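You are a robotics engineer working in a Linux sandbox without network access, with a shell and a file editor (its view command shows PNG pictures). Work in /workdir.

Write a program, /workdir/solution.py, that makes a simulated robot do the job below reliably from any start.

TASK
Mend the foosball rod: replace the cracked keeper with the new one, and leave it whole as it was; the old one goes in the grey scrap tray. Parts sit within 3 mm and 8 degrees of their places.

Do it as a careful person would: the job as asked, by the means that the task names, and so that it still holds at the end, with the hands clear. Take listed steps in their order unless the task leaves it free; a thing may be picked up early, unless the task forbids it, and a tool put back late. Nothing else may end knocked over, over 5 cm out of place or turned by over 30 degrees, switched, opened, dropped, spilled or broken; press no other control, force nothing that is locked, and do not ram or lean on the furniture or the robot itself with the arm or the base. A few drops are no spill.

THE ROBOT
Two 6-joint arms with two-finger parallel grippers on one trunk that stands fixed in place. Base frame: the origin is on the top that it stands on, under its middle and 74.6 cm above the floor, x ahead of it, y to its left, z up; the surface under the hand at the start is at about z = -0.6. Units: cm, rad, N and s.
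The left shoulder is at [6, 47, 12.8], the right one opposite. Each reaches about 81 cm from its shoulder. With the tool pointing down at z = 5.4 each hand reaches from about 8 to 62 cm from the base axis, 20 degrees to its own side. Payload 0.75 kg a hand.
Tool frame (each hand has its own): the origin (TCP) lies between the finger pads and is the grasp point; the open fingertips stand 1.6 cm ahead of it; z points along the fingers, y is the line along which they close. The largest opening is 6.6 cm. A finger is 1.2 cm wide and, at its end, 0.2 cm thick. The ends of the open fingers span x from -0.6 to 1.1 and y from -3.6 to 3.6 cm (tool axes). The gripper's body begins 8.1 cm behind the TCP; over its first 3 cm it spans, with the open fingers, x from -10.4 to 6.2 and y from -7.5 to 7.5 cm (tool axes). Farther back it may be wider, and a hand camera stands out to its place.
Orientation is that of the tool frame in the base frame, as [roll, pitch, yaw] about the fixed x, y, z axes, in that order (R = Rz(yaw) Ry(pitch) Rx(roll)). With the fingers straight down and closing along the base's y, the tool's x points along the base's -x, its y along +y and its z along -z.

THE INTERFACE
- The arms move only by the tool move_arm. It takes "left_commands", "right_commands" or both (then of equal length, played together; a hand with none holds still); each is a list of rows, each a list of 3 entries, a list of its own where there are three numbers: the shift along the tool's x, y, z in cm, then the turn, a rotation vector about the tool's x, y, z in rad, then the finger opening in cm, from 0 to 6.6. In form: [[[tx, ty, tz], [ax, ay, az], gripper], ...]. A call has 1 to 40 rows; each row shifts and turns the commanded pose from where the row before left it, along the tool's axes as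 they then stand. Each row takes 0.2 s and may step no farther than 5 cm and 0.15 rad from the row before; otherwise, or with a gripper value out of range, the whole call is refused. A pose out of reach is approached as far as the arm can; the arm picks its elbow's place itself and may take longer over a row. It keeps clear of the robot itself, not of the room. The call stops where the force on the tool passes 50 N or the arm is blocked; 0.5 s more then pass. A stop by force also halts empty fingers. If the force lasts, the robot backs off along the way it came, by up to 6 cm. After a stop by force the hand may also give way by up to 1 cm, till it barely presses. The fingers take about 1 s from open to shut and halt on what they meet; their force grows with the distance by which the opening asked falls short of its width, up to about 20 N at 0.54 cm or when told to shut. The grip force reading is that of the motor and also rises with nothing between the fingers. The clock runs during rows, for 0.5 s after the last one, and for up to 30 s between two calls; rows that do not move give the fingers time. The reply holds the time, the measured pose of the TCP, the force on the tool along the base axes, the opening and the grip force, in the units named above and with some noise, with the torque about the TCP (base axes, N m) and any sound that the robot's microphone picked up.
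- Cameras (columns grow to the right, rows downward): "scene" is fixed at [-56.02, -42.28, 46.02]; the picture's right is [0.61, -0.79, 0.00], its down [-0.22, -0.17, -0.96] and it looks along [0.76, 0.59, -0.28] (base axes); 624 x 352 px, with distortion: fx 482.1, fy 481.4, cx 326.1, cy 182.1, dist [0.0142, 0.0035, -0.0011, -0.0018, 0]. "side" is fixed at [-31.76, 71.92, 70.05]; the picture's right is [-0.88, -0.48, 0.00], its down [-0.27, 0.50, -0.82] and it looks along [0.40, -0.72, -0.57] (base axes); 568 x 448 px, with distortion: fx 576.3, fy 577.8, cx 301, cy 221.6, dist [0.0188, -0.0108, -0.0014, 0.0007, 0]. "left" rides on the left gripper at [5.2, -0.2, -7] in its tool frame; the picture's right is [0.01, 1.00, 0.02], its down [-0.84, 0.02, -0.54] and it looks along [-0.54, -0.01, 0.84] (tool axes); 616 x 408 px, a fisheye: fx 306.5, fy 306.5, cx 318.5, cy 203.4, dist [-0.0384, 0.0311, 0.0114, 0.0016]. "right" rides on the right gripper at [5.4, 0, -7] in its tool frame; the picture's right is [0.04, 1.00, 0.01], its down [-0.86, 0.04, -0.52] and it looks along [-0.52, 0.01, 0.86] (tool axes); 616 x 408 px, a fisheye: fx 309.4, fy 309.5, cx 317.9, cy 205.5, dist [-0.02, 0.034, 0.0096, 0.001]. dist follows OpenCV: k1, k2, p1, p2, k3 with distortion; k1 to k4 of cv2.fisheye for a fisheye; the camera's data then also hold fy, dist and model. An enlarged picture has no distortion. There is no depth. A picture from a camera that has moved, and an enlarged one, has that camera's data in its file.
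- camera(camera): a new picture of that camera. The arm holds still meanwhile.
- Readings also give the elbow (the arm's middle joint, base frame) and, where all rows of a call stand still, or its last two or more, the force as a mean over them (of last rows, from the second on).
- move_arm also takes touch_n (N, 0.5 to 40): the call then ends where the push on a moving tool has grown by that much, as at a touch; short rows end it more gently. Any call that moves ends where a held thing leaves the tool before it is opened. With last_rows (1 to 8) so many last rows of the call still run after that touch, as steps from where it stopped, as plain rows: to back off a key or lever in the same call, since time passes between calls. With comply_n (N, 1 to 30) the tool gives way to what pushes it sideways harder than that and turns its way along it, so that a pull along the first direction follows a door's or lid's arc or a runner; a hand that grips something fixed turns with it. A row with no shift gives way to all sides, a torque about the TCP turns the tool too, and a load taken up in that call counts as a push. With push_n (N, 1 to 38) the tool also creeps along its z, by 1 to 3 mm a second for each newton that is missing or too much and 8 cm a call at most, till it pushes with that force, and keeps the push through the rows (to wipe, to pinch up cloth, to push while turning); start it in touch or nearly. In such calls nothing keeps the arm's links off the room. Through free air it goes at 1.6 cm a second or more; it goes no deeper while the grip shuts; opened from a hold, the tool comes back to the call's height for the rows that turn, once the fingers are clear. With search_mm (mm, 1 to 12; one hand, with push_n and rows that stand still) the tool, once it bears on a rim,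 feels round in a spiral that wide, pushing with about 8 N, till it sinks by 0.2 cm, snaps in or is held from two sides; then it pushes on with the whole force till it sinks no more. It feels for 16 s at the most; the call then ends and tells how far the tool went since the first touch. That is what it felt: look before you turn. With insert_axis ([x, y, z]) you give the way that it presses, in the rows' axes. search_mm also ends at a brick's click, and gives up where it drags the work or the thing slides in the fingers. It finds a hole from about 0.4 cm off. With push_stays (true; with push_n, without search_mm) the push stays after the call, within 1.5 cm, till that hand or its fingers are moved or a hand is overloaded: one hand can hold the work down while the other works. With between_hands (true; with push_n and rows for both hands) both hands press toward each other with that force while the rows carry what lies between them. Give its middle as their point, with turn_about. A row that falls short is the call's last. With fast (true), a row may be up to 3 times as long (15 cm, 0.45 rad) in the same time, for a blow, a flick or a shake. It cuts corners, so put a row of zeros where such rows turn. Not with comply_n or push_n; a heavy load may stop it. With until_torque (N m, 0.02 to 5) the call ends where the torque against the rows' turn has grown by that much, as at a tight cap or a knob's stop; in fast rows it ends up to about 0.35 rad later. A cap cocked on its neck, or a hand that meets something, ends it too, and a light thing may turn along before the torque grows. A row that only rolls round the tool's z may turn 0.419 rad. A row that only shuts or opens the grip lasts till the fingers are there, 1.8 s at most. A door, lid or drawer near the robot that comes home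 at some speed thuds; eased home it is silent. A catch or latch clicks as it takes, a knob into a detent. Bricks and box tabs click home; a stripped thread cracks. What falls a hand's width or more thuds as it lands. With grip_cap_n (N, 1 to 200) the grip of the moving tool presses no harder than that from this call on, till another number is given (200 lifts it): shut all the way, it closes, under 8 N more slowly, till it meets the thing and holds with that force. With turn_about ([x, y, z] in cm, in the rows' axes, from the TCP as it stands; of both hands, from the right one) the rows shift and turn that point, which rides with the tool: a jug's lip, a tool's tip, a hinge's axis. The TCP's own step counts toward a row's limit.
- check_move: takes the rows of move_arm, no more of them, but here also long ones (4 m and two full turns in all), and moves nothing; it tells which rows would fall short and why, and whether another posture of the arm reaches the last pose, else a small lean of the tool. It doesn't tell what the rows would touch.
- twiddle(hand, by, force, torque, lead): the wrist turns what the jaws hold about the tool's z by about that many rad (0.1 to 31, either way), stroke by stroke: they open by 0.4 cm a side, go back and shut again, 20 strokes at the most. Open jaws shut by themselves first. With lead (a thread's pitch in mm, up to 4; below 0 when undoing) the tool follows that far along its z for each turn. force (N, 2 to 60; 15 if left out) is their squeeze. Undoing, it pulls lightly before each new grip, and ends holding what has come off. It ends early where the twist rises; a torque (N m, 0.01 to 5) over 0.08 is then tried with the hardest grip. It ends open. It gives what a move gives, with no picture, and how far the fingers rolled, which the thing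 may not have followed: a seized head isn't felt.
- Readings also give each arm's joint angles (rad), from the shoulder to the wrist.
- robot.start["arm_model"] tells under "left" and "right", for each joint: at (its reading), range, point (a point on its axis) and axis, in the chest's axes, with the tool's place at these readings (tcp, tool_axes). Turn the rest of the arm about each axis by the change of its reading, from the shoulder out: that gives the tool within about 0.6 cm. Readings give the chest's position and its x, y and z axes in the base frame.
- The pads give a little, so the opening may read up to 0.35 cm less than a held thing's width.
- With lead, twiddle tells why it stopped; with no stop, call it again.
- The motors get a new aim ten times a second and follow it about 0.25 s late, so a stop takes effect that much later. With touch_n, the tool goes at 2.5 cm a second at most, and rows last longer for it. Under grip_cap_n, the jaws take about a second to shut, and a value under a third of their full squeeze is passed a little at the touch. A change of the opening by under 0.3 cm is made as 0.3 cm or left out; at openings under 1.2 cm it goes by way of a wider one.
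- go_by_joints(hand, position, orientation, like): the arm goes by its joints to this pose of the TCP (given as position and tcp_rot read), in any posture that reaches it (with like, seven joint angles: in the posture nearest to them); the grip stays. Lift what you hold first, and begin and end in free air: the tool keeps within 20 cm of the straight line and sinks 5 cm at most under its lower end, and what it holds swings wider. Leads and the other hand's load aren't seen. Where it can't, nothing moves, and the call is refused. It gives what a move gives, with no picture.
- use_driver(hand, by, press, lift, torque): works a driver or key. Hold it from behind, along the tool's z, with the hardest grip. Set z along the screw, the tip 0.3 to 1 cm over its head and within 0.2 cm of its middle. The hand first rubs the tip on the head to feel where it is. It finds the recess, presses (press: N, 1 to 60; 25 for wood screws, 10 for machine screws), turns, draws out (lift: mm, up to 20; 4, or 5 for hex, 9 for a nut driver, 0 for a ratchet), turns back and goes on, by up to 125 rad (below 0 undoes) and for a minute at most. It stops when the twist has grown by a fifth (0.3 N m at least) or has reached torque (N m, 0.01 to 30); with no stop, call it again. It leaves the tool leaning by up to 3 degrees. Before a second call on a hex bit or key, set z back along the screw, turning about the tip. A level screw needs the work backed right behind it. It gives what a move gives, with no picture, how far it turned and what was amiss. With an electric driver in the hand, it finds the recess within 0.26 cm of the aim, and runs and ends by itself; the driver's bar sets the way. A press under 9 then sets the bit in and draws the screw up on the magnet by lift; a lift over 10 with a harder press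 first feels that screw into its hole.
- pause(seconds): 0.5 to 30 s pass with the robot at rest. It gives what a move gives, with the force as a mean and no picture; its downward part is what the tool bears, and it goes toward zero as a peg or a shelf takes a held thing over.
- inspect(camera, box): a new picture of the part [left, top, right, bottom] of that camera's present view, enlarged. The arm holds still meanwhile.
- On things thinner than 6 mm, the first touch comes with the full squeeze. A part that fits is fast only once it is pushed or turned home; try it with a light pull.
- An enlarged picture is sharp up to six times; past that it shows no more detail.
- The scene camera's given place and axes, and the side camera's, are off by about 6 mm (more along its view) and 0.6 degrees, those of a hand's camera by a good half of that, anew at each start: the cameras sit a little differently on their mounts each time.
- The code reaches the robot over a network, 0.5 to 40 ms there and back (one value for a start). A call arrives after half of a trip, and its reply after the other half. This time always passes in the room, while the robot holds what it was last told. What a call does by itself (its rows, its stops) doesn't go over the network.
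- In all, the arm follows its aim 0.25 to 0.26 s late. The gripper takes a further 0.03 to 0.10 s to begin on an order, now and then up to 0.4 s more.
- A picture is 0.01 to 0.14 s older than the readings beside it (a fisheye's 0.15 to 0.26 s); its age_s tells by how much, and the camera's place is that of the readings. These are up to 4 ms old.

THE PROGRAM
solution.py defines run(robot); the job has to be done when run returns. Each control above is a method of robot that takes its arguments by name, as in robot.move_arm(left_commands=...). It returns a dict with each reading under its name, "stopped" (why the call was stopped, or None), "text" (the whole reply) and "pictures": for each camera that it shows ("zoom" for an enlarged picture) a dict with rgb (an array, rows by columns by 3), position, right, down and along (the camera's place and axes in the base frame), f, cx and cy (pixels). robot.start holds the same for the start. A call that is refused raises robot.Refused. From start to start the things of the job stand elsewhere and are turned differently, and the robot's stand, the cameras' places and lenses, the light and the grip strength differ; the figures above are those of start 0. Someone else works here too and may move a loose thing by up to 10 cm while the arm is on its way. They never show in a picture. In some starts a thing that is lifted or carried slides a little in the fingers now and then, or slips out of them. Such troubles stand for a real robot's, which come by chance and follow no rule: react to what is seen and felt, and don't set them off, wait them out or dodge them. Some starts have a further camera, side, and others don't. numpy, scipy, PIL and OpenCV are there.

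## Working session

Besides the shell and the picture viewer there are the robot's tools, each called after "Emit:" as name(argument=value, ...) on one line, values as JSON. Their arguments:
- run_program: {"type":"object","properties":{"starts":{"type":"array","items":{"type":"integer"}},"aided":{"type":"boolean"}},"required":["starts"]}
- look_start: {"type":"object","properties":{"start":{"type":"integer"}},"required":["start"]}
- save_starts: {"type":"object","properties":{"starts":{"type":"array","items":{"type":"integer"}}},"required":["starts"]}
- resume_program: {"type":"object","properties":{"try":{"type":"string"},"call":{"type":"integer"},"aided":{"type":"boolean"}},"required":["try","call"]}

Start 0 reads:
clock: 0.0
left_position: [31.43, 16.4, 26.84]
left_tcp_rot: [3.131, -0.009, 3.142]
left_wrist_force: [-0.3, -0.3, -1.2]
left_wrist_torque: [0.02, -0.04, -0.02]
left_finger_gap: 6.59
left_grip_force: 0.0
left_joint angles: [0.878, 0.157, 0.0, 1.237, 0.0, 1.763, 0.876]
left_elbow: [12.68, 38.89, 41.51]
right_position: [33.75, -10.93, 26.79]
right_tcp_rot: [-3.13, -0.007, -3.14]
right_wrist_force: [-0.7, -1.1, -0.6]
right_wrist_torque: [0.04, -0.03, 0.02]
right_finger_gap: 6.59
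right_grip_force: 0.0
right_joint angles: [0.915, 0.394, 0.0, 0.888, 0.0, 1.874, 0.913]
right_elbow: [16.39, -33.5, 38.2]
chest position: [0.01, 0.02, 12.79]
chest axes: [[1.0, 0.0002, 0.0], [-0.0002, 1.0, 0.0], [0.0, 0.0, 1.0]]
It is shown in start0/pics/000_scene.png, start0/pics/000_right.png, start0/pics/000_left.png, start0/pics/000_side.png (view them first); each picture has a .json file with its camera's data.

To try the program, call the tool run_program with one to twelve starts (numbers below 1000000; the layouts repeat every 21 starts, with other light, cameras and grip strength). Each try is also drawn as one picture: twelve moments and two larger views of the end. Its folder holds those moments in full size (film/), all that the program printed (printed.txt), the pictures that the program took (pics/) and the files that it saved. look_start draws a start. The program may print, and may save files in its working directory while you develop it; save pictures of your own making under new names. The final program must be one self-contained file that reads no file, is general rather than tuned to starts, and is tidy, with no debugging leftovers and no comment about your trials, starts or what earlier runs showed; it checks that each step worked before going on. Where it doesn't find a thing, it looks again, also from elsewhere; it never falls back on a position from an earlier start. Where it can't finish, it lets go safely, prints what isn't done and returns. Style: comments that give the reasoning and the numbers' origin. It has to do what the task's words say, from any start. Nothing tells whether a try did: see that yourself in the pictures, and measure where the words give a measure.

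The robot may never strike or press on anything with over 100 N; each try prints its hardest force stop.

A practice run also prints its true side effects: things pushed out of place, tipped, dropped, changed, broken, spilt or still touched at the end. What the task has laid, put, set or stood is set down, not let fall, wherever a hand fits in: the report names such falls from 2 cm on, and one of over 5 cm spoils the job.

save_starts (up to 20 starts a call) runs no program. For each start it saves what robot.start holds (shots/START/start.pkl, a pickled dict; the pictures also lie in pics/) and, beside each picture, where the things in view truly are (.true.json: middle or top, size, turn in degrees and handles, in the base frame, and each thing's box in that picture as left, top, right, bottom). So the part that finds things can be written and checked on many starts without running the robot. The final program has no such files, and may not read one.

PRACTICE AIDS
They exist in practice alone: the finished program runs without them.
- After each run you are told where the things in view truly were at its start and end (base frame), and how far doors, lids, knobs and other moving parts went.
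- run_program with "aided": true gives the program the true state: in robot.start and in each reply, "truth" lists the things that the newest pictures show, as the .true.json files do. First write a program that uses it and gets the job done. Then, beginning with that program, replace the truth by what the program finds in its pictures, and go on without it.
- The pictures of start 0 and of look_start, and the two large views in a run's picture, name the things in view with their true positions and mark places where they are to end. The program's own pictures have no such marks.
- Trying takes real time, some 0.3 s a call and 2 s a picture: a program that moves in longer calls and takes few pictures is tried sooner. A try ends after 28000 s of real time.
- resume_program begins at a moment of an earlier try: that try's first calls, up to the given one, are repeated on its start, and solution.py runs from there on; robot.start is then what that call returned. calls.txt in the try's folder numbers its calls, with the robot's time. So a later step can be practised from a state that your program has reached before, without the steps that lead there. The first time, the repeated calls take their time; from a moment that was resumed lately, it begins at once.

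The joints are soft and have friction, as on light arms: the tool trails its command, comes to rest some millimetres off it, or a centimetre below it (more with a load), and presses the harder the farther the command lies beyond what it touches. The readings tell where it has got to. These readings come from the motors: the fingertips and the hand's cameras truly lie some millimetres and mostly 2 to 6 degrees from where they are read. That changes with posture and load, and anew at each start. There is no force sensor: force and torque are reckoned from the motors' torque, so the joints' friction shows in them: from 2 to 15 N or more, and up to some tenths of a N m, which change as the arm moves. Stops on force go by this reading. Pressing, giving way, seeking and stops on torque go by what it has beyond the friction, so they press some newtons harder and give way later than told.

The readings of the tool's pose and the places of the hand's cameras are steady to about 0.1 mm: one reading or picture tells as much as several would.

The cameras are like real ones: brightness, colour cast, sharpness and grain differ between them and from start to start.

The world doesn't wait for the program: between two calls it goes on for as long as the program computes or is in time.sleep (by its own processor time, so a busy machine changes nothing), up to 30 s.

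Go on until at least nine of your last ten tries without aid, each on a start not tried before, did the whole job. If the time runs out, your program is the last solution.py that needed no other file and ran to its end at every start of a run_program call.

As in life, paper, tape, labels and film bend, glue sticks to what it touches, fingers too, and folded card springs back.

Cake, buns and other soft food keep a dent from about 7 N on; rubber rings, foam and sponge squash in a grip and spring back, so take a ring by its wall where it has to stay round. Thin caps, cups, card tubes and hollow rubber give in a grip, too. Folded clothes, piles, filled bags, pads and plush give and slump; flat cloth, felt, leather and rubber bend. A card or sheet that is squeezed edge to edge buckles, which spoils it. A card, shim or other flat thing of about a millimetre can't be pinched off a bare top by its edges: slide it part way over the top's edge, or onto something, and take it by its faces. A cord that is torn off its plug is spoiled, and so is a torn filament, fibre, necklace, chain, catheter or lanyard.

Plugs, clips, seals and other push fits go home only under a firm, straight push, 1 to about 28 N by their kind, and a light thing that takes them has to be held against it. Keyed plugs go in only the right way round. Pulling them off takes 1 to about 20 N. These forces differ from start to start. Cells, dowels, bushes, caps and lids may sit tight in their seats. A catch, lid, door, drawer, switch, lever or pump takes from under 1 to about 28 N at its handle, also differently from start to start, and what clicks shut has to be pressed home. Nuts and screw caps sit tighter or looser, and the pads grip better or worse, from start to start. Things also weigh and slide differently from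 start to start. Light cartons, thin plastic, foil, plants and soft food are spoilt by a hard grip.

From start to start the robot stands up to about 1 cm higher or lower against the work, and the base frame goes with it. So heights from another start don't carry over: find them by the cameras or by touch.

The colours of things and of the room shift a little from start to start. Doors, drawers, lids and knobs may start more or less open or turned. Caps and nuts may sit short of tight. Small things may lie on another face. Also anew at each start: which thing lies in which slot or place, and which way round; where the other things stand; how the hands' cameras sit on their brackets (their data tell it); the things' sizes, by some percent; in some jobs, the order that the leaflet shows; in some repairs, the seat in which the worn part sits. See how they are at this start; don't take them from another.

```bash
cd /workdir; ls -laR . | head -50; cat start0/pics/*.json; nproc; free -g; python3 -c "import cv2, scipy, numpy; print(cv2.__version__, scipy.__version__, numpy.__version__)"
```

```text
.:
total 16
drwxr-xr-x  4 agent agent 4096 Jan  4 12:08 .
drwxr-xr-x 22 root  root  4096 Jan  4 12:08 ..
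drwxr-xr-x  2 agent agent 4096 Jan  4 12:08 pics
drwxr-xr-x  3 agent agent 4096 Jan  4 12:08 start0

./pics:
total 8
drwxr-xr-x 2 agent agent 4096 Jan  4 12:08 .
drwxr-xr-x 4 agent agent 4096 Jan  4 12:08 ..

./start0:
total 12
drwxr-xr-x 3 agent agent 4096 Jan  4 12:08 .
drwxr-xr-x 4 agent agent 4096 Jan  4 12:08 ..
drwxr-xr-x 2 agent agent 4096 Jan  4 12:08 pics

./start0/pics:
total 1276
drwxr-xr-x 2 agent agent   4096 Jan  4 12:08 .
drwxr-xr-x 3 agent agent   4096 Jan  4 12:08 ..
-rw-r--r-- 1 agent agent    271 Jan  1  1970 000_left.json
-rw-r--r-- 1 agent agent 294171 Jan  1  1970 000_left.png
-rw-r--r-- 1 agent agent    267 Jan  1  1970 000_right.json
-rw-r--r-- 1 agent agent 296533 Jan  1  1970 000_right.png
-rw-r--r-- 1 agent agent    275 Jan  1  1970 000_scene.json
-rw-r--r-- 1 agent agent 303177 Jan  1  1970 000_scene.png
-rw-r--r-- 1 agent agent    272 Jan  1  1970 000_side.json
-rw-r--r-- 1 agent agent 377170 Jan  1  1970 000_side.png
{"position": [26.33, 16.13, 33.86], "right": [-0.0058, 0.9999, -0.0111], "down": [0.848, 0.0108, 0.5301], "along": [0.5301, -0.0063, -0.848], "f": 306.5, "cx": 318.5, "cy": 203.4, "fy": 306.5, "dist": [-0.0384, 0.0311, 0.0114, 0.0016], "model": "fisheye", "age_s": 0.209}{"position": [28.5, -10.87, 33.79], "right": [-0.0418, 0.9989, -0.022], "down": [0.8594, 0.0472, 0.5091], "along": [0.5096, 0.0024, -0.8604], "f": 309.4, "cx": 317.9, "cy": 205.5, "fy": 309.5, "dist": [-0.02, 0.034, 0.0096, 0.001], "model": "fisheye", "age_s": 0.256}{"position": [-56.02, -42.28, 46.02], "right": [0.6135, -0.7897, 0.0], "down": [-0.2246, -0.1745, -0.9587], "along": [0.7571, 0.5882, -0.2844], "f": 482.1, "cx": 326.1, "cy": 182.1, "fy": 481.4, "dist": [0.0142, 0.0035, -0.0011, -0.0018, 0], "model": "radial", "age_s": 0.09}{"position": [-31.76, 71.92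, 70.05], "right": [-0.8773, -0.48, 0.0], "down": [-0.2712, 0.4958, -0.825], "along": [0.396, -0.7238, -0.5651], "f": 576.3, "cx": 301.0, "cy": 221.6, "fy": 577.8, "dist": [0.0188, -0.0108, -0.0014, 0.0007, 0], "model": "radial", "age_s": 0.102}2
               total        used        free      shared  buff/cache   available
Mem:               3           0           3           0           0           3
Swap:              0           0           0
4.12.0 1.16.1 2.3.5
```

View /workdir/start0/pics/000_scene.png

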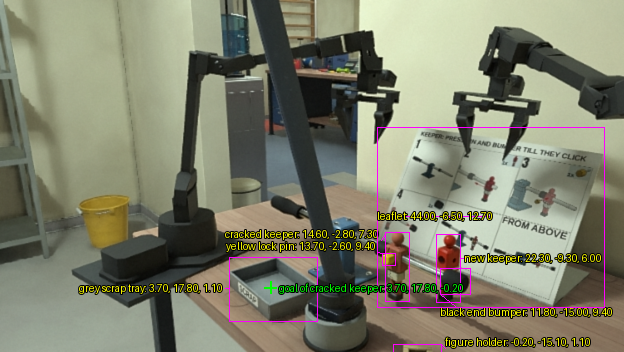

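View /workdir/start0/pics/000_right.png

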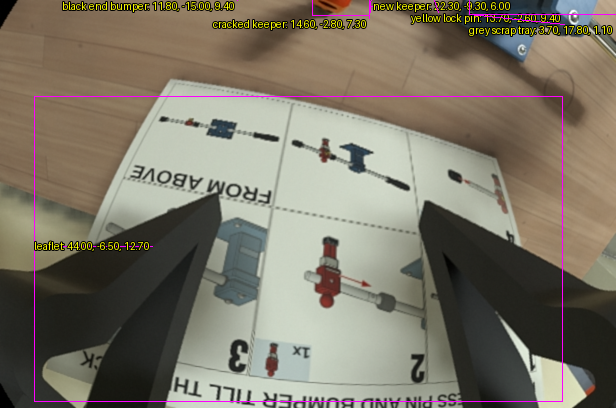

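View /workdir/start0/pics/000_left.png

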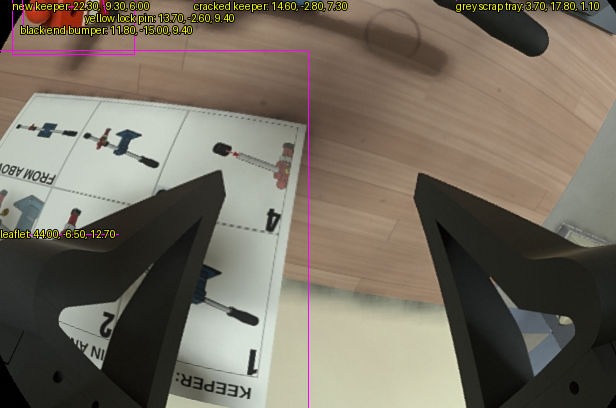

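View /workdir/start0/pics/000_side.png

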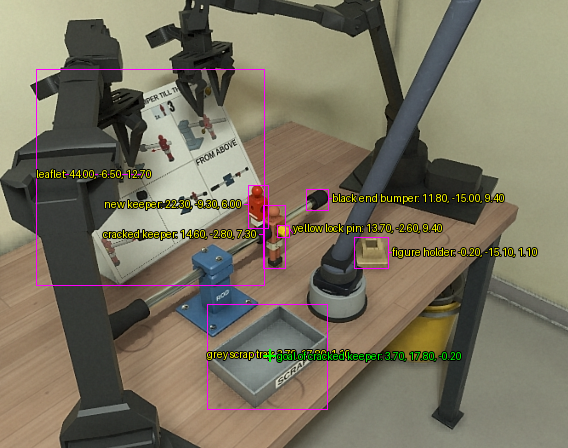

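Emit:
save_starts(starts=[0,1,2,3,4,5,6,7,8,9,10,11,12,13,14,15,16,17,18,19])

```text
shots/0: start.pkl, pics/000_scene.true.json, pics/000_right.true.json, pics/000_left.true.json, pics/000_side.true.json
shots/1: start.pkl, 
shots/2: start.pkl, pics/000_scene.true.json, pics/000_right.true.json, pics/000_left.true.json, pics/000_side.true.json
shots/3: start.pkl, pics/000_scene.true.json, pics/000_right.true.json, pics/000_left.true.json, pics/000_side.true.json
shots/4: start.pkl, pics/000_scene.true.json, pics/000_right.true.json, pics/000_left.true.json, pics/000_side.true.json
shots/5: start.pkl, pics/000_scene.true.json, pics/000_right.true.json, pics/000_left.true.json, pics/000_side.true.json
shots/6: start.pkl, pics/000_scene.true.json, pics/000_right.true.json, pics/000_left.true.json, pics/000_side.true.json
shots/7: start.pkl, pics/000_scene.true.json, pics/000_right.true.json, pics/000_left.true.json, pics/000_side.true.json
shots/8: start.pkl, pics/000_scene.true.json, pics/000_right.true.json, pics/000_left.true.json, pics/000_side.true.json
shots/9: start.pkl, pics/000_scene.true.json, pics/000_right.true.json, pics/000_left.true.json, pics/000_side.true.json
shots/10: start.pkl, pics/000_scene.true.json, pics/000_right.true.json, pics/000_left.true.json, pics/000_side.true.json
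shots/11: start.pkl, 
shots/12: start.pkl, pics/000_scene.true.json, pics/000_right.true.json, pics/000_left.true.json, pics/000_side.true.json
shots/13: start.pkl, pics/000_scene.true.json, pics/000_right.true.json, pics/000_left.true.json, pics/000_side.true.json
shots/14: start.pkl, pics/000_scene.true.json, pics/000_right.true.json, pics/000_left.true.json, pics/000_side.true.json
shots/15: start.pkl, pics/000_scene.true.json, pics/000_right.true.json, pics/000_left.true.json, pics/000_side.true.json
shots/16: start.pkl, pics/000_scene.true.json, pics/000_right.true.json, pics/000_left.true.json, pics/000_side.true.json
shots/17: start.pkl, pics/000_scene.true.json, pics/000_right.true.json, pics/000_left.true.json, pics/000_side.true.json
shots/18: start.pkl, pics/000_scene.true.json, pics/000_right.true.json, pics/000_left.true.json, pics/000_side.true.json
shots/19: start.pkl, pics/000_scene.true.json, pics/000_right.true.json, pics/000_left.true.json, pics/000_side.true.json
```

```bash
cd /workdir; ls shots/0/pics shots/1 shots/1/pics shots/11/pics; cat shots/0/pics/000_scene.true.json; echo; cat shots/0/pics/000_side.true.json; python3 -c "
import pickle
d=pickle.load(open('shots/0/start.pkl','rb'))
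for k,v in d.items():
    if k!='pictures': print(k,':',v)
print({k:list(v.keys()) for k,v in d['pictures'].items()})
d=pickle.load(open('shots/1/start.pkl','rb'))
print(d.keys(), d['pictures'].keys()); print(d['text'])
"
```

```text
shots/0/pics:
000_left.json
000_left.png
000_left.true.json
000_right.json
000_right.png
000_right.true.json
000_scene.json
000_scene.png
000_scene.true.json
000_side.json
000_side.png
000_side.true.json

shots/1:
pics
start.pkl

shots/1/pics:
000_left.json
000_left.png
000_right.json
000_right.png
000_scene.json
000_scene.png
000_side.json
000_side.png

shots/11/pics:
000_left.json
000_left.png
000_right.json
000_right.png
000_scene.json
000_scene.png
000_side.json
000_side.png
{"time_s": 0.0, "things": [{"name": "new keeper", "centre": [22.3, -9.3, 6.0], "size": [3.6, 2.8, 13.1], "yaw": -18.0, "tilt": 0, "foot_top_z": [-0.6, 12.5], "box": [436, 234, 460, 302]}, {"name": "yellow lock pin", "centre": [13.7, -2.6, 9.4], "size": [1.9, 1.9, 4.3], "yaw": -103.0, "tilt": 90, "foot_top_z": [8.5, 10.4], "box": [382, 253, 395, 265]}, {"name": "black end bumper", "centre": [11.8, -15.0, 9.4], "size": [3.2, 3.2, 3.4], "yaw": 77.0, "tilt": 90, "foot_top_z": [7.8, 11.0], "box": [440, 268, 470, 294]}, {"name": "cracked keeper", "centre": [14.6, -2.8, 7.3], "size": [3.6, 2.8, 13.1], "yaw": -103.0, "tilt": 0, "foot_top_z": [0.8, 13.9], "box": [385, 232, 409, 301]}, {"name": "grey scrap tray", "top": [3.7, 17.8, -0.2], "size": [14.9, 10.0], "yaw": -105.0}, {"name": "leaflet", "centre": [44.0, -6.5, 12.7], "size": [42.0, 19.3, 26.5], "yaw": -98.0, "tilt": 0, "foot_top_z": [-0.6, 26.0], "box": [377, 127, 604, 307]}, {"name": "grey scrap tray", "centre": [3.7, 17.8, 1.1], "size": [16.0, 11.1, 3.3], "yaw": -105.0, "tilt": 0, "foot_top_z": [-0.6, 2.7], "box": [229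, 257, 317, 321]}, {"name": "figure holder", "centre": [-0.2, -15.1, 1.1], "size": [7.0, 6.0, 3.4], "yaw": -61.0, "tilt": 0, "foot_top_z": [-0.6, 2.8], "box": [393, 344, 441, 364]}]}
{"time_s": 0.0, "things": [{"name": "new keeper", "centre": [22.3, -9.3, 6.0], "size": [3.6, 2.8, 13.1], "yaw": -18.0, "tilt": 0, "foot_top_z": [-0.6, 12.5], "box": [248, 185, 268, 228]}, {"name": "yellow lock pin", "centre": [13.7, -2.6, 9.4], "size": [1.9, 1.9, 4.3], "yaw": -103.0, "tilt": 90, "foot_top_z": [8.5, 10.4], "box": [277, 225, 289, 237]}, {"name": "black end bumper", "centre": [11.8, -15.0, 9.4], "size": [3.2, 3.2, 3.4], "yaw": 77.0, "tilt": 90, "foot_top_z": [7.8, 11.0], "box": [306, 189, 328, 210]}, {"name": "cracked keeper", "centre": [14.6, -2.8, 7.3], "size": [3.6, 2.8, 13.1], "yaw": -103.0, "tilt": 0, "foot_top_z": [0.8, 13.9], "box": [263, 205, 285, 268]}, {"name": "grey scrap tray", "top": [3.7, 17.8, -0.2], "size": [14.9, 10.0], "yaw": -105.0}, {"name": "leaflet", "centre": [44.0, -6.5, 12.7], "size": [42.0, 19.3, 26.5], "yaw": -98.0, "tilt": 0, "foot_top_z": [-0.6, 26.0], "box": [36, 69, 264, 285]}, {"name": "grey scrap tray", "centre": [3.7, 17.8, 1.1], "size": [16.0, 11.1, 3.3], "yaw": -105.0, "tilt": 0, "foot_top_z": [-0.6, 2.7], "box": [207, 304, 327, 409]}, {"name": "figure holder", "centre": [-0.2, -15.1, 1.1], "size": [7.0, 6.0, 3.4], "yaw": -61.0, "tilt": 0, "foot_top_z": [-0.6, 2.8], "box": [354, 237, 388, 268]}]}stopped : None
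text : clock: 0.0
left_position: [31.43, 16.4, 26.84]
left_tcp_rot: [3.131, -0.009, 3.142]
left_wrist_force: [-0.3, -0.3, -1.2]
left_wrist_torque: [0.02, -0.04, -0.02]
left_finger_gap: 6.59
left_grip_force: 0.0
left_joint angles: [0.878, 0.157, 0.0, 1.237, 0.0, 1.763, 0.876]
left_elbow: [12.68, 38.89, 41.51]
right_position: [33.75, -10.93, 26.79]
right_tcp_rot: [-3.13, -0.007, -3.14]
right_wrist_force: [-0.7, -1.1, -0.6]
right_wrist_torque: [0.04, -0.03, 0.02]
right_finger_gap: 6.59
right_grip_force: 0.0
right_joint angles: [0.915, 0.394, 0.0, 0.888, 0.0, 1.874, 0.913]
right_elbow: [16.39, -33.5, 38.2]
chest position: [0.01, 0.02, 12.79]
chest axes: [[1.0, 0.0002, 0.0], [-0.0002, 1.0, 0.0], [0.0, 0.0, 1.0]]
clock : 0.0
left_position : [31.43, 16.4, 26.84]
left_tcp_rot : [3.131, -0.009, 3.142]
left_wrist_force : [-0.3, -0.3, -1.2]
left_wrist_torque : [0.02, -0.04, -0.02]
left_finger_gap : 6.59
left_grip_force : 0.0
left_joint angles : [0.878, 0.157, 0.0, 1.237, 0.0, 1.763, 0.876]
left_elbow : [12.68, 38.89, 41.51]
right_position : [33.75, -10.93, 26.79]
right_tcp_rot : [-3.13, -0.007, -3.14]
right_wrist_force : [-0.7, -1.1, -0.6]
right_wrist_torque : [0.04, -0.03, 0.02]
right_finger_gap : 6.59
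right_grip_force : 0.0
right_joint angles : [0.915, 0.394, 0.0, 0.888, 0.0, 1.874, 0.913]
right_elbow : [16.39, -33.5, 38.2]
chest position : [0.01, 0.02, 12.79]
chest axes : [[1.0, 0.0002, 0.0], [-0.0002, 1.0, 0.0], [0.0, 0.0, 1.0]]
arm_model : {'left': {'at': [0.8772, 0.15638, 0.0, 1.23709, 0.00035, 1.76208, 0.87563], 'range': [[-3.05433, 3.05433], [-1.81514, 1.22173], [0.0, 0.0], [0.03491, 3.10669], [-3.05433, 3.05433], [-1.8326, 2.19911], [-3.05433, 3.05433]], 'point': [[6.0, 47.0, -4.8], [6.0, 47.0, 0.0], [6.0, 47.0, 0.0], [12.75, 38.88, 28.71], [25.33, 23.75, 32.24], [31.62, 16.18, 34.0], [31.53, 16.29, 23.53]], 'axis': [[0.0, 0.0, -1.0], [0.769, 0.6393, 0.0], [0.0, 0.0, 0.0], [0.769, 0.6393, 0.0], [-0.6293, 0.7569, -0.1765], [0.769, 0.6392, -0.0004], [0.0092, -0.0105, 0.9999]], 'slides': [False, False, False, False, False, False, False], 'tcp': [31.45, 16.39, 14.03], 'tool_axes': [[-1.0, 0.0009, 0.0084], [0.0009, 0.9999, 0.0105], [-0.0084, 0.0105, -0.9999]]}, 'right': {'at': [0.91508, 0.39462, 0.0, 0.8875, -0.00052, 1.87361, 0.91228], 'range': [[-3.05433, 3.05433], [-1.81514, 1.22173], [0.0, 0.0], [0.03491, 3.10669], [-3.05433, 3.05433], [-1.8326, 2.19911], [-3.05433, 3.05433]], 'point': [[6.0, -47.0, -4.8], [6.0, -47.0, 0.0], [6.0, -47.0, 0.0], [16.38, -33.5, 25.41], [28.07, -18.31, 31.1], [33.92, -10.71, 33.95], [33.83, -10.83, 23.48]], 'axis': [[0.0, 0.0, 1.0], [-0.7926, 0.6097, 0.0], [0.0, 0.0, 0.0], [-0.7926, 0.6097, 0.0], [0.5845, 0.7598, 0.2847], [-0.7925, 0.6098, -0.0005], [-0.0083, -0.0115, -0.9999]], 'slides': [False, False, False, False, False, False, False], 'tcp': [33.76, -10.94, 13.98], 'tool_axes': [[-1.0, -0.0019, 0.0075], [-0.002, 0.9999, -0.0115], [-0.0075, -0.0115, -0.9999]]}}
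{'scene': ['position', 'right', 'down', 'along', 'f', 'cx', 'cy', 'fy', 'dist', 'model', 'age_s', 'rgb'], 'right': ['position', 'right', 'down', 'along', 'f', 'cx', 'cy', 'fy', 'dist', 'model', 'age_s', 'rgb'], 'left': ['position', 'right', 'down', 'along', 'f', 'cx', 'cy', 'fy', 'dist', 'model', 'age_s', 'rgb'], 'side': ['position', 'right', 'down', 'along', 'f', 'cx', 'cy', 'fy', 'dist', 'model', 'age_s', 'rgb']}
dict_keys(['stopped', 'text', 'clock', 'left_position', 'left_tcp_rot', 'left_wrist_force', 'left_wrist_torque', 'left_finger_gap', 'left_grip_force', 'left_joint angles', 'left_elbow', 'right_position', 'right_tcp_rot', 'right_wrist_force', 'right_wrist_torque', 'right_finger_gap', 'right_grip_force', 'right_joint angles', 'right_elbow', 'chest position', 'chest axes', 'pictures', 'arm_model']) dict_keys(['scene', 'right', 'left', 'side'])
clock: 0.0
left_position: [27.7, 8.72, 30.75]
left_tcp_rot: [3.129, -0.007, 3.14]
left_wrist_force: [0.2, -1.0, 0.5]
left_wrist_torque: [0.02, 0.0, -0.01]
left_finger_gap: 6.6
left_grip_force: 0.0
left_joint angles: [1.054, 0.393, 0.0, 0.749, 0.0, 2.014, 1.052]
left_elbow: [14.38, 32.2, 38.18]
right_position: [32.34, -14.49, 26.95]
right_tcp_rot: [-3.131, -0.009, 3.142]
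right_wrist_force: [0.0, -0.8, 0.0]
right_wrist_torque: [0.03, -0.01, 0.03]
right_finger_gap: 6.6
right_grip_force: 0.0
right_joint angles: [0.89, 0.237, 0.0, 1.121, 0.0, 1.799, 0.89]
right_elbow: [13.99, -37.01, 40.6]
chest position: [-0.01, 0.01, 12.78]
chest axes: [[1.0, -0.0004, 0.0], [0.0004, 1.0, 0.0], [0.0, 0.0, 1.0]]
```

```bash
cd /workdir; mkdir -p tools; cat > tools/summ.py <<'E'
import json,glob,sys,pickle,os
for s in sorted(int(x) for x in os.listdir('shots')):
    th={}
    for f in glob.glob(f'shots/{s}/pics/*.true.json'):
        for t in json.load(open(f))['things']:
            if 'centre' in t: th[t['name']]=t
    d=pickle.load(open(f'shots/{s}/start.pkl','rb'))
    print('==',s,list(d['pictures']),d['left_position'],d['right_position'],'scene',d['pictures']['scene']['position'], 'side',d['pictures'].get('side',{}).get('position'))
    for n,t in sorted(th.items()): print('   ',n.ljust(18),t['centre'],t['size'],t['yaw'],t['tilt'],t['foot_top_z'])
E
python3 tools/summ.py
python3 - <<'E'
import cv2,numpy as np,pickle
for cam in ['scene','side']:
  ims=[]
  for s in range(20):
    d=pickle.load(open(f'/workdir/shots/{s}/start.pkl','rb'))
    if cam in d['pictures']:
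        im=d['pictures'][cam]['rgb'][:,:,::-1].copy()
    else: im=np.zeros((448,568,3),np.uint8)
    print(cam,s,im.shape)
    im=cv2.resize(im,(624,352) if cam=='scene' else (568,448))
    cv2.putText(im,str(s),(5,25),0,0.9,(0,255,255),2); ims.append(im)
  for k in range(0,18,9):
    cv2.imwrite(f'/workdir/pics/m_{cam}_{k}.png',np.vstack([np.hstack(ims[k+3*i:k+3*i+3]) for i in range(3)]))
E
```

```text
== 0 ['scene', 'right', 'left', 'side'] [31.43, 16.4, 26.84] [33.75, -10.93, 26.79] scene [-56.02 -42.28  46.02] side [-31.76  71.92  70.05]
    black end bumper   [11.8, -15.0, 9.4] [3.2, 3.2, 3.4] 77.0 90 [7.8, 11.0]
    cracked keeper     [14.6, -2.8, 7.3] [3.6, 2.8, 13.1] -103.0 0 [0.8, 13.9]
    figure holder      [-0.2, -15.1, 1.1] [7.0, 6.0, 3.4] -61.0 0 [-0.6, 2.8]
    grey scrap tray    [3.7, 17.8, 1.1] [16.0, 11.1, 3.3] -105.0 0 [-0.6, 2.7]
    leaflet            [44.0, -6.5, 12.7] [42.0, 19.3, 26.5] -98.0 0 [-0.6, 26.0]
    new keeper         [22.3, -9.3, 6.0] [3.6, 2.8, 13.1] -18.0 0 [-0.6, 12.5]
    yellow lock pin    [13.7, -2.6, 9.4] [1.9, 1.9, 4.3] -103.0 90 [8.5, 10.4]
== 1 ['scene', 'right', 'left', 'side'] [27.7, 8.72, 30.75] [32.34, -14.49, 26.95] scene [-41.57 -50.78  55.43] side [-39.3   67.09  65.7 ]
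== 2 ['scene', 'right', 'left', 'side'] [31.08, 17.07, 26.74] [32.18, -14.74, 26.76] scene [-36.09 -34.26  70.98] side [-24.58  92.72  92.98]
    black end bumper   [19.0, -12.5, 9.3] [3.2, 3.2, 3.4] 88.0 90 [7.7, 10.9]
    cracked keeper     [19.4, 0.1, 7.2] [3.6, 2.8, 13.1] -92.0 0 [0.6, 13.7]
    figure holder      [7.4, -11.6, 1.0] [7.0, 6.0, 3.4] -96.0 0 [-0.7, 2.7]
    grey scrap tray    [5.2, 18.3, 0.9] [17.0, 12.3, 3.3] -89.0 0 [-0.7, 2.6]
    leaflet            [40.5, 7.0, 12.6] [42.0, 19.3, 26.5] -111.0 0 [-0.7, 25.8]
    new keeper         [13.2, -19.6, 5.8] [3.6, 2.8, 13.1] 48.0 0 [-0.7, 12.4]
    yellow lock pin    [18.5, 0.1, 9.3] [1.9, 1.9, 4.3] -92.0 90 [8.3, 10.2]
== 3 ['scene', 'right', 'left', 'side'] [30.16, 18.68, 27.42] [27.95, -7.91, 27.31] scene [-52.06 -41.47  68.58] side [-24.08  82.6   68.56]
    black end bumper   [12.4, -12.4, 9.9] [3.2, 3.2, 3.4] 80.0 90 [8.3, 11.5]
    cracked keeper     [14.6, 0.0, 7.8] [3.6, 2.8, 13.1] -100.0 0 [1.3, 14.4]
    figure holder      [-1.7, -10.6, 1.6] [7.0, 6.0, 3.4] -108.0 0 [-0.1, 3.3]
    grey scrap tray    [0.8, 19.6, 1.8] [17.1, 13.0, 3.7] -96.0 0 [-0.1, 3.7]
    leaflet            [37.3, -9.9, 13.2] [42.0, 19.3, 26.5] -93.0 0 [-0.1, 26.5]
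    new keeper         [17.3, -14.1, 6.5] [3.6, 2.8, 13.1] 101.0 0 [-0.1, 13.0]
    yellow lock pin    [13.6, 0.1, 9.9] [1.9, 1.9, 4.3] -100.0 90 [9.0, 10.9]
== 4 ['scene', 'right', 'left', 'side'] [31.75, 15.79, 26.82] [33.81, -10.62, 26.68] scene [-25.85 -29.01  78.26] side [-59.56 -68.18 132.61]
    black end bumper   [19.7, -13.6, 9.4] [3.2, 3.2, 3.4] 86.0 90 [7.8, 11.0]
    cracked keeper     [20.6, -1.1, 7.3] [3.6, 2.8, 13.1] -94.0 0 [0.7, 13.8]
    figure holder      [13.2, -11.0, 1.1] [7.0, 6.0, 3.4] -53.0 0 [-0.6, 2.8]
    grey scrap tray    [9.0, 17.2, 1.2] [17.6, 12.9, 3.6] -95.0 0 [-0.6, 3.0]
    leaflet            [41.2, 8.8, 12.6] [42.0, 19.3, 26.5] -95.0 0 [-0.6, 25.9]
    new keeper         [23.7, -7.5, 5.9] [3.6, 2.8, 13.1] -54.0 0 [-0.6, 12.5]
    yellow lock pin    [19.6, -1.0, 9.4] [1.9, 1.9, 4.3] -94.0 90 [8.4, 10.3]
== 5 ['scene', 'right', 'left', 'side'] [33.07, 12.84, 27.17] [31.61, -16.05, 27.17] scene [-46.17 -30.87  68.59] side [-93.93 -69.62 111.51]
    black end bumper   [9.4, -14.4, 9.8] [3.2, 3.2, 3.4] 78.0 90 [8.2, 11.4]
    cracked keeper     [12.0, -2.1, 7.6] [3.6, 2.8, 13.1] -102.0 0 [1.1, 14.2]
    grey scrap tray    [1.9, 18.6, 1.5] [16.0, 12.7, 3.4] -121.0 0 [-0.2, 3.2]
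    leaflet            [39.4, -4.8, 13.0] [42.0, 19.3, 26.5] -115.0 0 [-0.2, 26.3]
    new keeper         [19.1, -16.0, 6.3] [3.6, 2.8, 13.1] 85.0 0 [-0.2, 12.9]
    yellow lock pin    [11.1, -1.9, 9.8] [1.9, 1.9, 4.3] -102.0 90 [8.8, 10.7]
== 6 ['scene', 'right', 'left', 'side'] [33.07, 12.83, 27.11] [32.19, -14.86, 27.13] scene [  3.78  19.77 104.48] side [-39.81  53.04  76.96]
    black end bumper   [17.5, -14.0, 9.8] [3.2, 3.2, 3.4] 88.0 90 [8.2, 11.4]
    cracked keeper     [18.0, -1.4, 7.7] [3.6, 2.8, 13.1] -92.0 0 [1.1, 14.2]
    figure holder      [1.8, -15.4, 1.5] [7.0, 6.0, 3.4] -148.0 0 [-0.2, 3.2]
    grey scrap tray    [2.9, 17.1, 1.4] [17.5, 12.5, 3.3] -103.0 0 [-0.2, 3.1]
    leaflet            [45.3, 5.5, 13.0] [42.0, 19.3, 26.5] -88.0 0 [-0.2, 26.3]
    new keeper         [26.3, -10.4, 6.3] [3.6, 2.8, 13.1] -112.0 0 [-0.2, 12.9]
    yellow lock pin    [17.0, -1.4, 9.8] [1.9, 1.9, 4.3] -92.0 90 [8.8, 10.7]
== 7 ['scene', 'right', 'left', 'side'] [32.53, 14.21, 26.5] [33.06, -12.78, 26.56] scene [-43.35 -59.71  40.25] side [-81.59  92.51 125.72]
    black end bumper   [14.9, -12.3, 9.1] [3.2, 3.2, 3.4] 86.0 90 [7.5, 10.7]
    cracked keeper     [15.8, 0.2, 7.0] [3.6, 2.8, 13.1] -94.0 0 [0.5, 13.6]
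    figure holder      [2.0, -9.8, 0.8] [7.0, 6.0, 3.4] -94.0 0 [-0.9, 2.5]
    grey scrap tray    [2.0, 19.5, 0.8] [17.3, 11.4, 3.3] -90.0 0 [-0.9, 2.4]
    leaflet            [39.7, -2.9, 12.4] [42.0, 19.3, 26.5] -82.0 0 [-0.9, 25.7]
    new keeper         [5.3, -19.8, 5.7] [3.6, 2.8, 13.1] -25.0 0 [-0.9, 12.2]
    yellow lock pin    [14.8, 0.3, 9.1] [1.9, 1.9, 4.3] -94.0 90 [8.2, 10.1]
== 8 ['scene', 'right', 'left', 'side'] [27.59, 9.13, 29.95] [32.11, -15.02, 27.09] scene [-20.22 -72.95  41.92] side [-34.59 -56.08 116.64]
    black end bumper   [7.8, -13.3, 9.6] [3.2, 3.2, 3.4] 76.0 90 [8.0, 11.2]
    cracked keeper     [10.9, -1.1, 7.5] [3.6, 2.8, 13.1] -104.0 0 [1.0, 14.1]
    grey scrap tray    [-0.4, 20.3, 1.5] [17.4, 12.4, 3.7] -94.0 0 [-0.4, 3.3]
    leaflet            [32.0, -9.0, 12.9] [42.0, 19.3, 26.5] -88.0 0 [-0.4, 26.2]
    new keeper         [-0.3, -19.8, 6.2] [3.6, 2.8, 13.1] 76.0 0 [-0.4, 12.7]
    yellow lock pin    [10.0, -0.9, 9.6] [1.9, 1.9, 4.3] -104.0 90 [8.7, 10.6]
== 9 ['scene', 'right', 'left', 'side'] [30.46, 18.09, 28.61] [34.56, -7.83, 26.38] scene [-17.17 -73.68  47.06] side [-41.08  61.61  74.68]
    black end bumper   [16.7, -14.4, 9.1] [3.2, 3.2, 3.4] 82.0 90 [7.5, 10.7]
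    cracked keeper     [18.4, -2.0, 6.9] [3.6, 2.8, 13.1] -98.0 0 [0.4, 13.5]
    figure holder      [5.8, -14.4, 0.8] [7.0, 6.0, 3.4] -70.0 0 [-0.9, 2.5]
    grey scrap tray    [3.4, 17.1, 0.9] [18.2, 11.7, 3.6] -99.0 0 [-0.9, 2.7]
    leaflet            [41.7, -9.2, 12.3] [42.0, 19.3, 26.5] -80.0 0 [-0.9, 25.6]
    new keeper         [9.5, -0.3, 5.6] [3.6, 2.8, 13.1] -7.0 0 [-0.9, 12.2]
    yellow lock pin    [17.5, -1.8, 9.1] [1.9, 1.9, 4.3] -98.0 90 [8.1, 10.0]
== 10 ['scene', 'right', 'left', 'side'] [39.61, 46.96, 26.17] [36.92, -37.07, 26.62] scene [-50.08 -67.68  36.79] side [-80.11 -53.72  96.56]
    black end bumper   [11.3, -17.9, 9.1] [3.2, 3.2, 3.4] 83.0 90 [7.5, 10.7]
    cracked keeper     [12.9, -5.5, 7.0] [3.6, 2.8, 13.1] -97.0 0 [0.4, 13.5]
    leaflet            [30.9, -2.9, 12.3] [42.0, 19.3, 26.5] -104.0 0 [-0.9, 25.6]
    new keeper         [11.7, -24.4, 5.6] [3.6, 2.8, 13.1] -17.0 0 [-0.9, 12.2]
    yellow lock pin    [12.0, -5.3, 9.1] [1.9, 1.9, 4.3] -97.0 90 [8.1, 10.0]
== 11 ['scene', 'right', 'left', 'side'] [29.97, 47.01, 31.33] [27.31, -22.64, 31.62] scene [-42.09 -23.87  78.01] side [-94.8  -60.98 117.61]
== 12 ['scene', 'right', 'left', 'side'] [28.84, 3.55, 26.57] [30.6, -17.93, 26.57] scene [-48.23 -46.41  53.37] side [-62.61 -30.39 109.7 ]
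    black end bumper   [6.2, -14.6, 9.2] [3.2, 3.2, 3.4] 76.0 90 [7.6, 10.8]
    cracked keeper     [9.4, -2.4, 7.1] [3.6, 2.8, 13.1] -104.0 0 [0.5, 13.6]
    figure holder      [-0.3, -12.1, 0.9] [7.0, 6.0, 3.4] 64.0 180 [-0.8, 2.6]
    grey scrap tray    [0.2, 17.8, 1.1] [17.6, 12.9, 3.8] -97.0 0 [-0.8, 3.0]
    leaflet            [36.4, -11.6, 12.5] [42.0, 19.3, 26.5] -111.0 0 [-0.8, 25.7]
    new keeper         [11.9, -20.7, 5.7] [3.6, 2.8, 13.1] -77.0 0 [-0.8, 12.3]
    yellow lock pin    [8.4, -2.2, 9.2] [1.9, 1.9, 4.3] -104.0 90 [8.2, 10.1]
== 13 ['scene', 'right', 'left', 'side'] [31.01, 17.22, 26.88] [28.06, -7.52, 26.71] scene [-55.79 -34.93  67.95] side [-84.17 -56.38 141.35]
    black end bumper   [10.9, -13.9, 9.4] [3.2, 3.2, 3.4] 81.0 90 [7.8, 11.0]
    cracked keeper     [12.8, -1.5, 7.3] [3.6, 2.8, 13.1] -99.0 0 [0.8, 13.9]
    figure holder      [-4.8, -11.8, 1.1] [7.0, 6.0, 3.4] -101.0 0 [-0.6, 2.8]
    grey scrap tray    [0.1, 18.4, 1.3] [17.3, 13.0, 3.7] -95.0 0 [-0.6, 3.1]
    leaflet            [40.6, -11.0, 12.7] [42.0, 19.3, 26.5] -103.0 0 [-0.6, 26.0]
    new keeper         [22.0, -4.3, 6.0] [3.6, 2.8, 13.1] -19.0 0 [-0.6, 12.5]
    yellow lock pin    [11.8, -1.3, 9.4] [1.9, 1.9, 4.3] -99.0 90 [8.5, 10.4]
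== 14 ['scene', 'right', 'left', 'side'] [32.54, 14.11, 27.11] [32.9, -13.09, 27.16] scene [-12.85  17.41 102.44] side [-41.43  62.21  66.88]
    black end bumper   [16.7, -14.1, 9.8] [3.2, 3.2, 3.4] 86.0 90 [8.2, 11.4]
    cracked keeper     [17.5, -1.6, 7.7] [3.6, 2.8, 13.1] -94.0 0 [1.1, 14.2]
    figure holder      [7.3, -11.4, 1.5] [7.0, 6.0, 3.4] -104.0 0 [-0.2, 3.2]
    grey scrap tray    [2.4, 18.6, 1.6] [18.4, 11.4, 3.6] -105.0 0 [-0.2, 3.4]
    leaflet            [43.6, 4.6, 13.1] [42.0, 19.3, 26.5] -85.0 0 [-0.2, 26.3]
    new keeper         [22.5, -13.7, 6.3] [3.6, 2.8, 13.1] -59.0 0 [-0.2, 12.9]
    yellow lock pin    [16.5, -1.5, 9.8] [1.9, 1.9, 4.3] -94.0 90 [8.8, 10.7]
== 15 ['scene', 'right', 'left', 'side'] [31.9, 15.52, 26.76] [32.21, -14.85, 26.67] scene [-30.54 -59.76  35.53] side [-34.61 -60.95 102.83]
    black end bumper   [18.2, -14.0, 9.3] [3.2, 3.2, 3.4] 86.0 90 [7.7, 10.9]
    cracked keeper     [19.0, -1.5, 7.2] [3.6, 2.8, 13.1] -94.0 0 [0.6, 13.7]
    figure holder      [6.1, -18.2, 1.0] [7.0, 6.0, 3.4] -109.0 0 [-0.7, 2.7]
    grey scrap tray    [4.9, 17.3, 0.9] [17.4, 11.9, 3.3] -93.0 0 [-0.7, 2.6]
    leaflet            [50.1, 7.6, 12.5] [42.0, 19.3, 26.5] -88.0 0 [-0.7, 25.8]
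    new keeper         [26.6, -12.2, 5.8] [3.6, 2.8, 13.1] 6.0 0 [-0.7, 12.4]
    yellow lock pin    [18.0, -1.4, 9.3] [1.9, 1.9, 4.3] -94.0 90 [8.3, 10.2]
== 16 ['scene', 'right', 'left', 'side'] [28.35, 6.55, 27.13] [31.54, -27.55, 30.02] scene [-42.49 -58.98  54.47] side [-31.76  65.75  75.24]
    black end bumper   [11.7, -15.8, 9.8] [3.2, 3.2, 3.4] 83.0 90 [8.2, 11.4]
    cracked keeper     [13.3, -3.3, 7.7] [3.6, 2.8, 13.1] -97.0 0 [1.2, 14.3]
    grey scrap tray    [1.1, 16.7, 1.7] [16.2, 12.1, 3.8] -95.0 0 [-0.2, 3.6]
    leaflet            [39.0, -8.3, 13.1] [42.0, 19.3, 26.5] -98.0 0 [-0.2, 26.4]
    new keeper         [5.1, -22.0, 6.4] [3.6, 2.8, 13.1] 22.0 0 [-0.2, 12.9]
    yellow lock pin    [12.3, -3.2, 9.8] [1.9, 1.9, 4.3] -97.0 90 [8.9, 10.8]
== 17 ['scene', 'right', 'left', 'side'] [30.77, 28.48, 32.95] [28.68, -4.56, 26.52] scene [-25.78 -61.35  43.99] side [-20.09  64.27  83.09]
    black end bumper   [8.6, -13.1, 9.1] [3.2, 3.2, 3.4] 80.0 90 [7.5, 10.7]
    cracked keeper     [10.8, -0.8, 7.0] [3.6, 2.8, 13.1] -100.0 0 [0.5, 13.6]
    figure holder      [-4.5, -13.1, 0.8] [7.0, 6.0, 3.4] -49.0 180 [-0.9, 2.5]
    leaflet            [38.3, 1.4, 12.4] [42.0, 19.3, 26.5] -97.0 0 [-0.9, 25.7]
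    new keeper         [20.3, 0.2, 5.7] [3.6, 2.8, 13.1] 94.0 0 [-0.9, 12.2]
    yellow lock pin    [9.8, -0.6, 9.1] [1.9, 1.9, 4.3] -100.0 90 [8.2, 10.1]
== 18 ['scene', 'right', 'left', 'side'] [30.25, 18.51, 30.11] [28.26, -6.62, 26.85] scene [-40.75 -34.76  63.05] side [-86.72 -78.79 102.72]
    black end bumper   [20.0, -13.0, 9.5] [3.2, 3.2, 3.4] 91.0 90 [7.9, 11.1]
    cracked keeper     [19.7, -0.4, 7.4] [3.6, 2.8, 13.1] -89.0 0 [0.9, 14.0]
    figure holder      [5.1, -17.9, 1.2] [7.0, 6.0, 3.4] -66.0 0 [-0.5, 2.9]
    grey scrap tray    [3.7, 17.4, 1.2] [18.0, 12.3, 3.4] -99.0 0 [-0.5, 2.9]
    leaflet            [45.6, 7.5, 12.8] [42.0, 19.3, 26.5] -97.0 0 [-0.5, 26.0]
    new keeper         [26.8, -0.7, 6.1] [3.6, 2.8, 13.1] 169.0 0 [-0.5, 12.6]
    yellow lock pin    [18.8, -0.4, 9.5] [1.9, 1.9, 4.3] -89.0 90 [8.6, 10.5]
== 19 ['scene', 'right', 'left', 'side'] [28.91, 2.63, 26.49] [35.06, -34.0, 26.71] scene [  8.32 -81.4   50.54] side [-34.27  35.42  91.59]
    black end bumper   [14.3, -18.3, 9.2] [3.2, 3.2, 3.4] 80.0 90 [7.6, 10.8]
    cracked keeper     [16.5, -5.9, 7.1] [3.6, 2.8, 13.1] -100.0 0 [0.5, 13.6]
    grey scrap tray    [4.0, 14.8, 0.8] [17.1, 11.9, 3.3] -98.0 0 [-0.8, 2.4]
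    leaflet            [43.0, 1.8, 12.4] [42.0, 19.3, 26.5] -80.0 0 [-0.8, 25.7]
    new keeper         [8.8, -20.1, 5.7] [3.6, 2.8, 13.1] -81.0 0 [-0.8, 12.3]
    yellow lock pin    [15.6, -5.8, 9.2] [1.9, 1.9, 4.3] -100.0 90 [8.2, 10.1]
scene 0 (352, 624, 3)
scene 1 (352, 624, 3)
scene 2 (352, 624, 3)
scene 3 (352, 624, 3)
scene 4 (352, 624, 3)
scene 5 (352, 624, 3)
scene 6 (352, 624, 3)
scene 7 (352, 624, 3)
scene 8 (352, 624, 3)
scene 9 (352, 624, 3)
scene 10 (352, 624, 3)
scene 11 (352, 624, 3)
scene 12 (352, 624, 3)
scene 13 (352, 624, 3)
scene 14 (352, 624, 3)
scene 15 (352, 624, 3)
scene 16 (352, 624, 3)
scene 17 (352, 624, 3)
scene 18 (352, 624, 3)
scene 19 (352, 624, 3)
side 0 (448, 568, 3)
side 1 (448, 568, 3)
side 2 (448, 568, 3)
side 3 (448, 568, 3)
side 4 (448, 568, 3)
side 5 (448, 568, 3)
side 6 (448, 568, 3)
side 7 (448, 568, 3)
side 8 (448, 568, 3)
side 9 (448, 568, 3)
side 10 (448, 568, 3)
side 11 (448, 568, 3)
side 12 (448, 568, 3)
side 13 (448, 568, 3)
side 14 (448, 568, 3)
side 15 (448, 568, 3)
side 16 (448, 568, 3)
side 17 (448, 568, 3)
side 18 (448, 568, 3)
side 19 (448, 568, 3)
```

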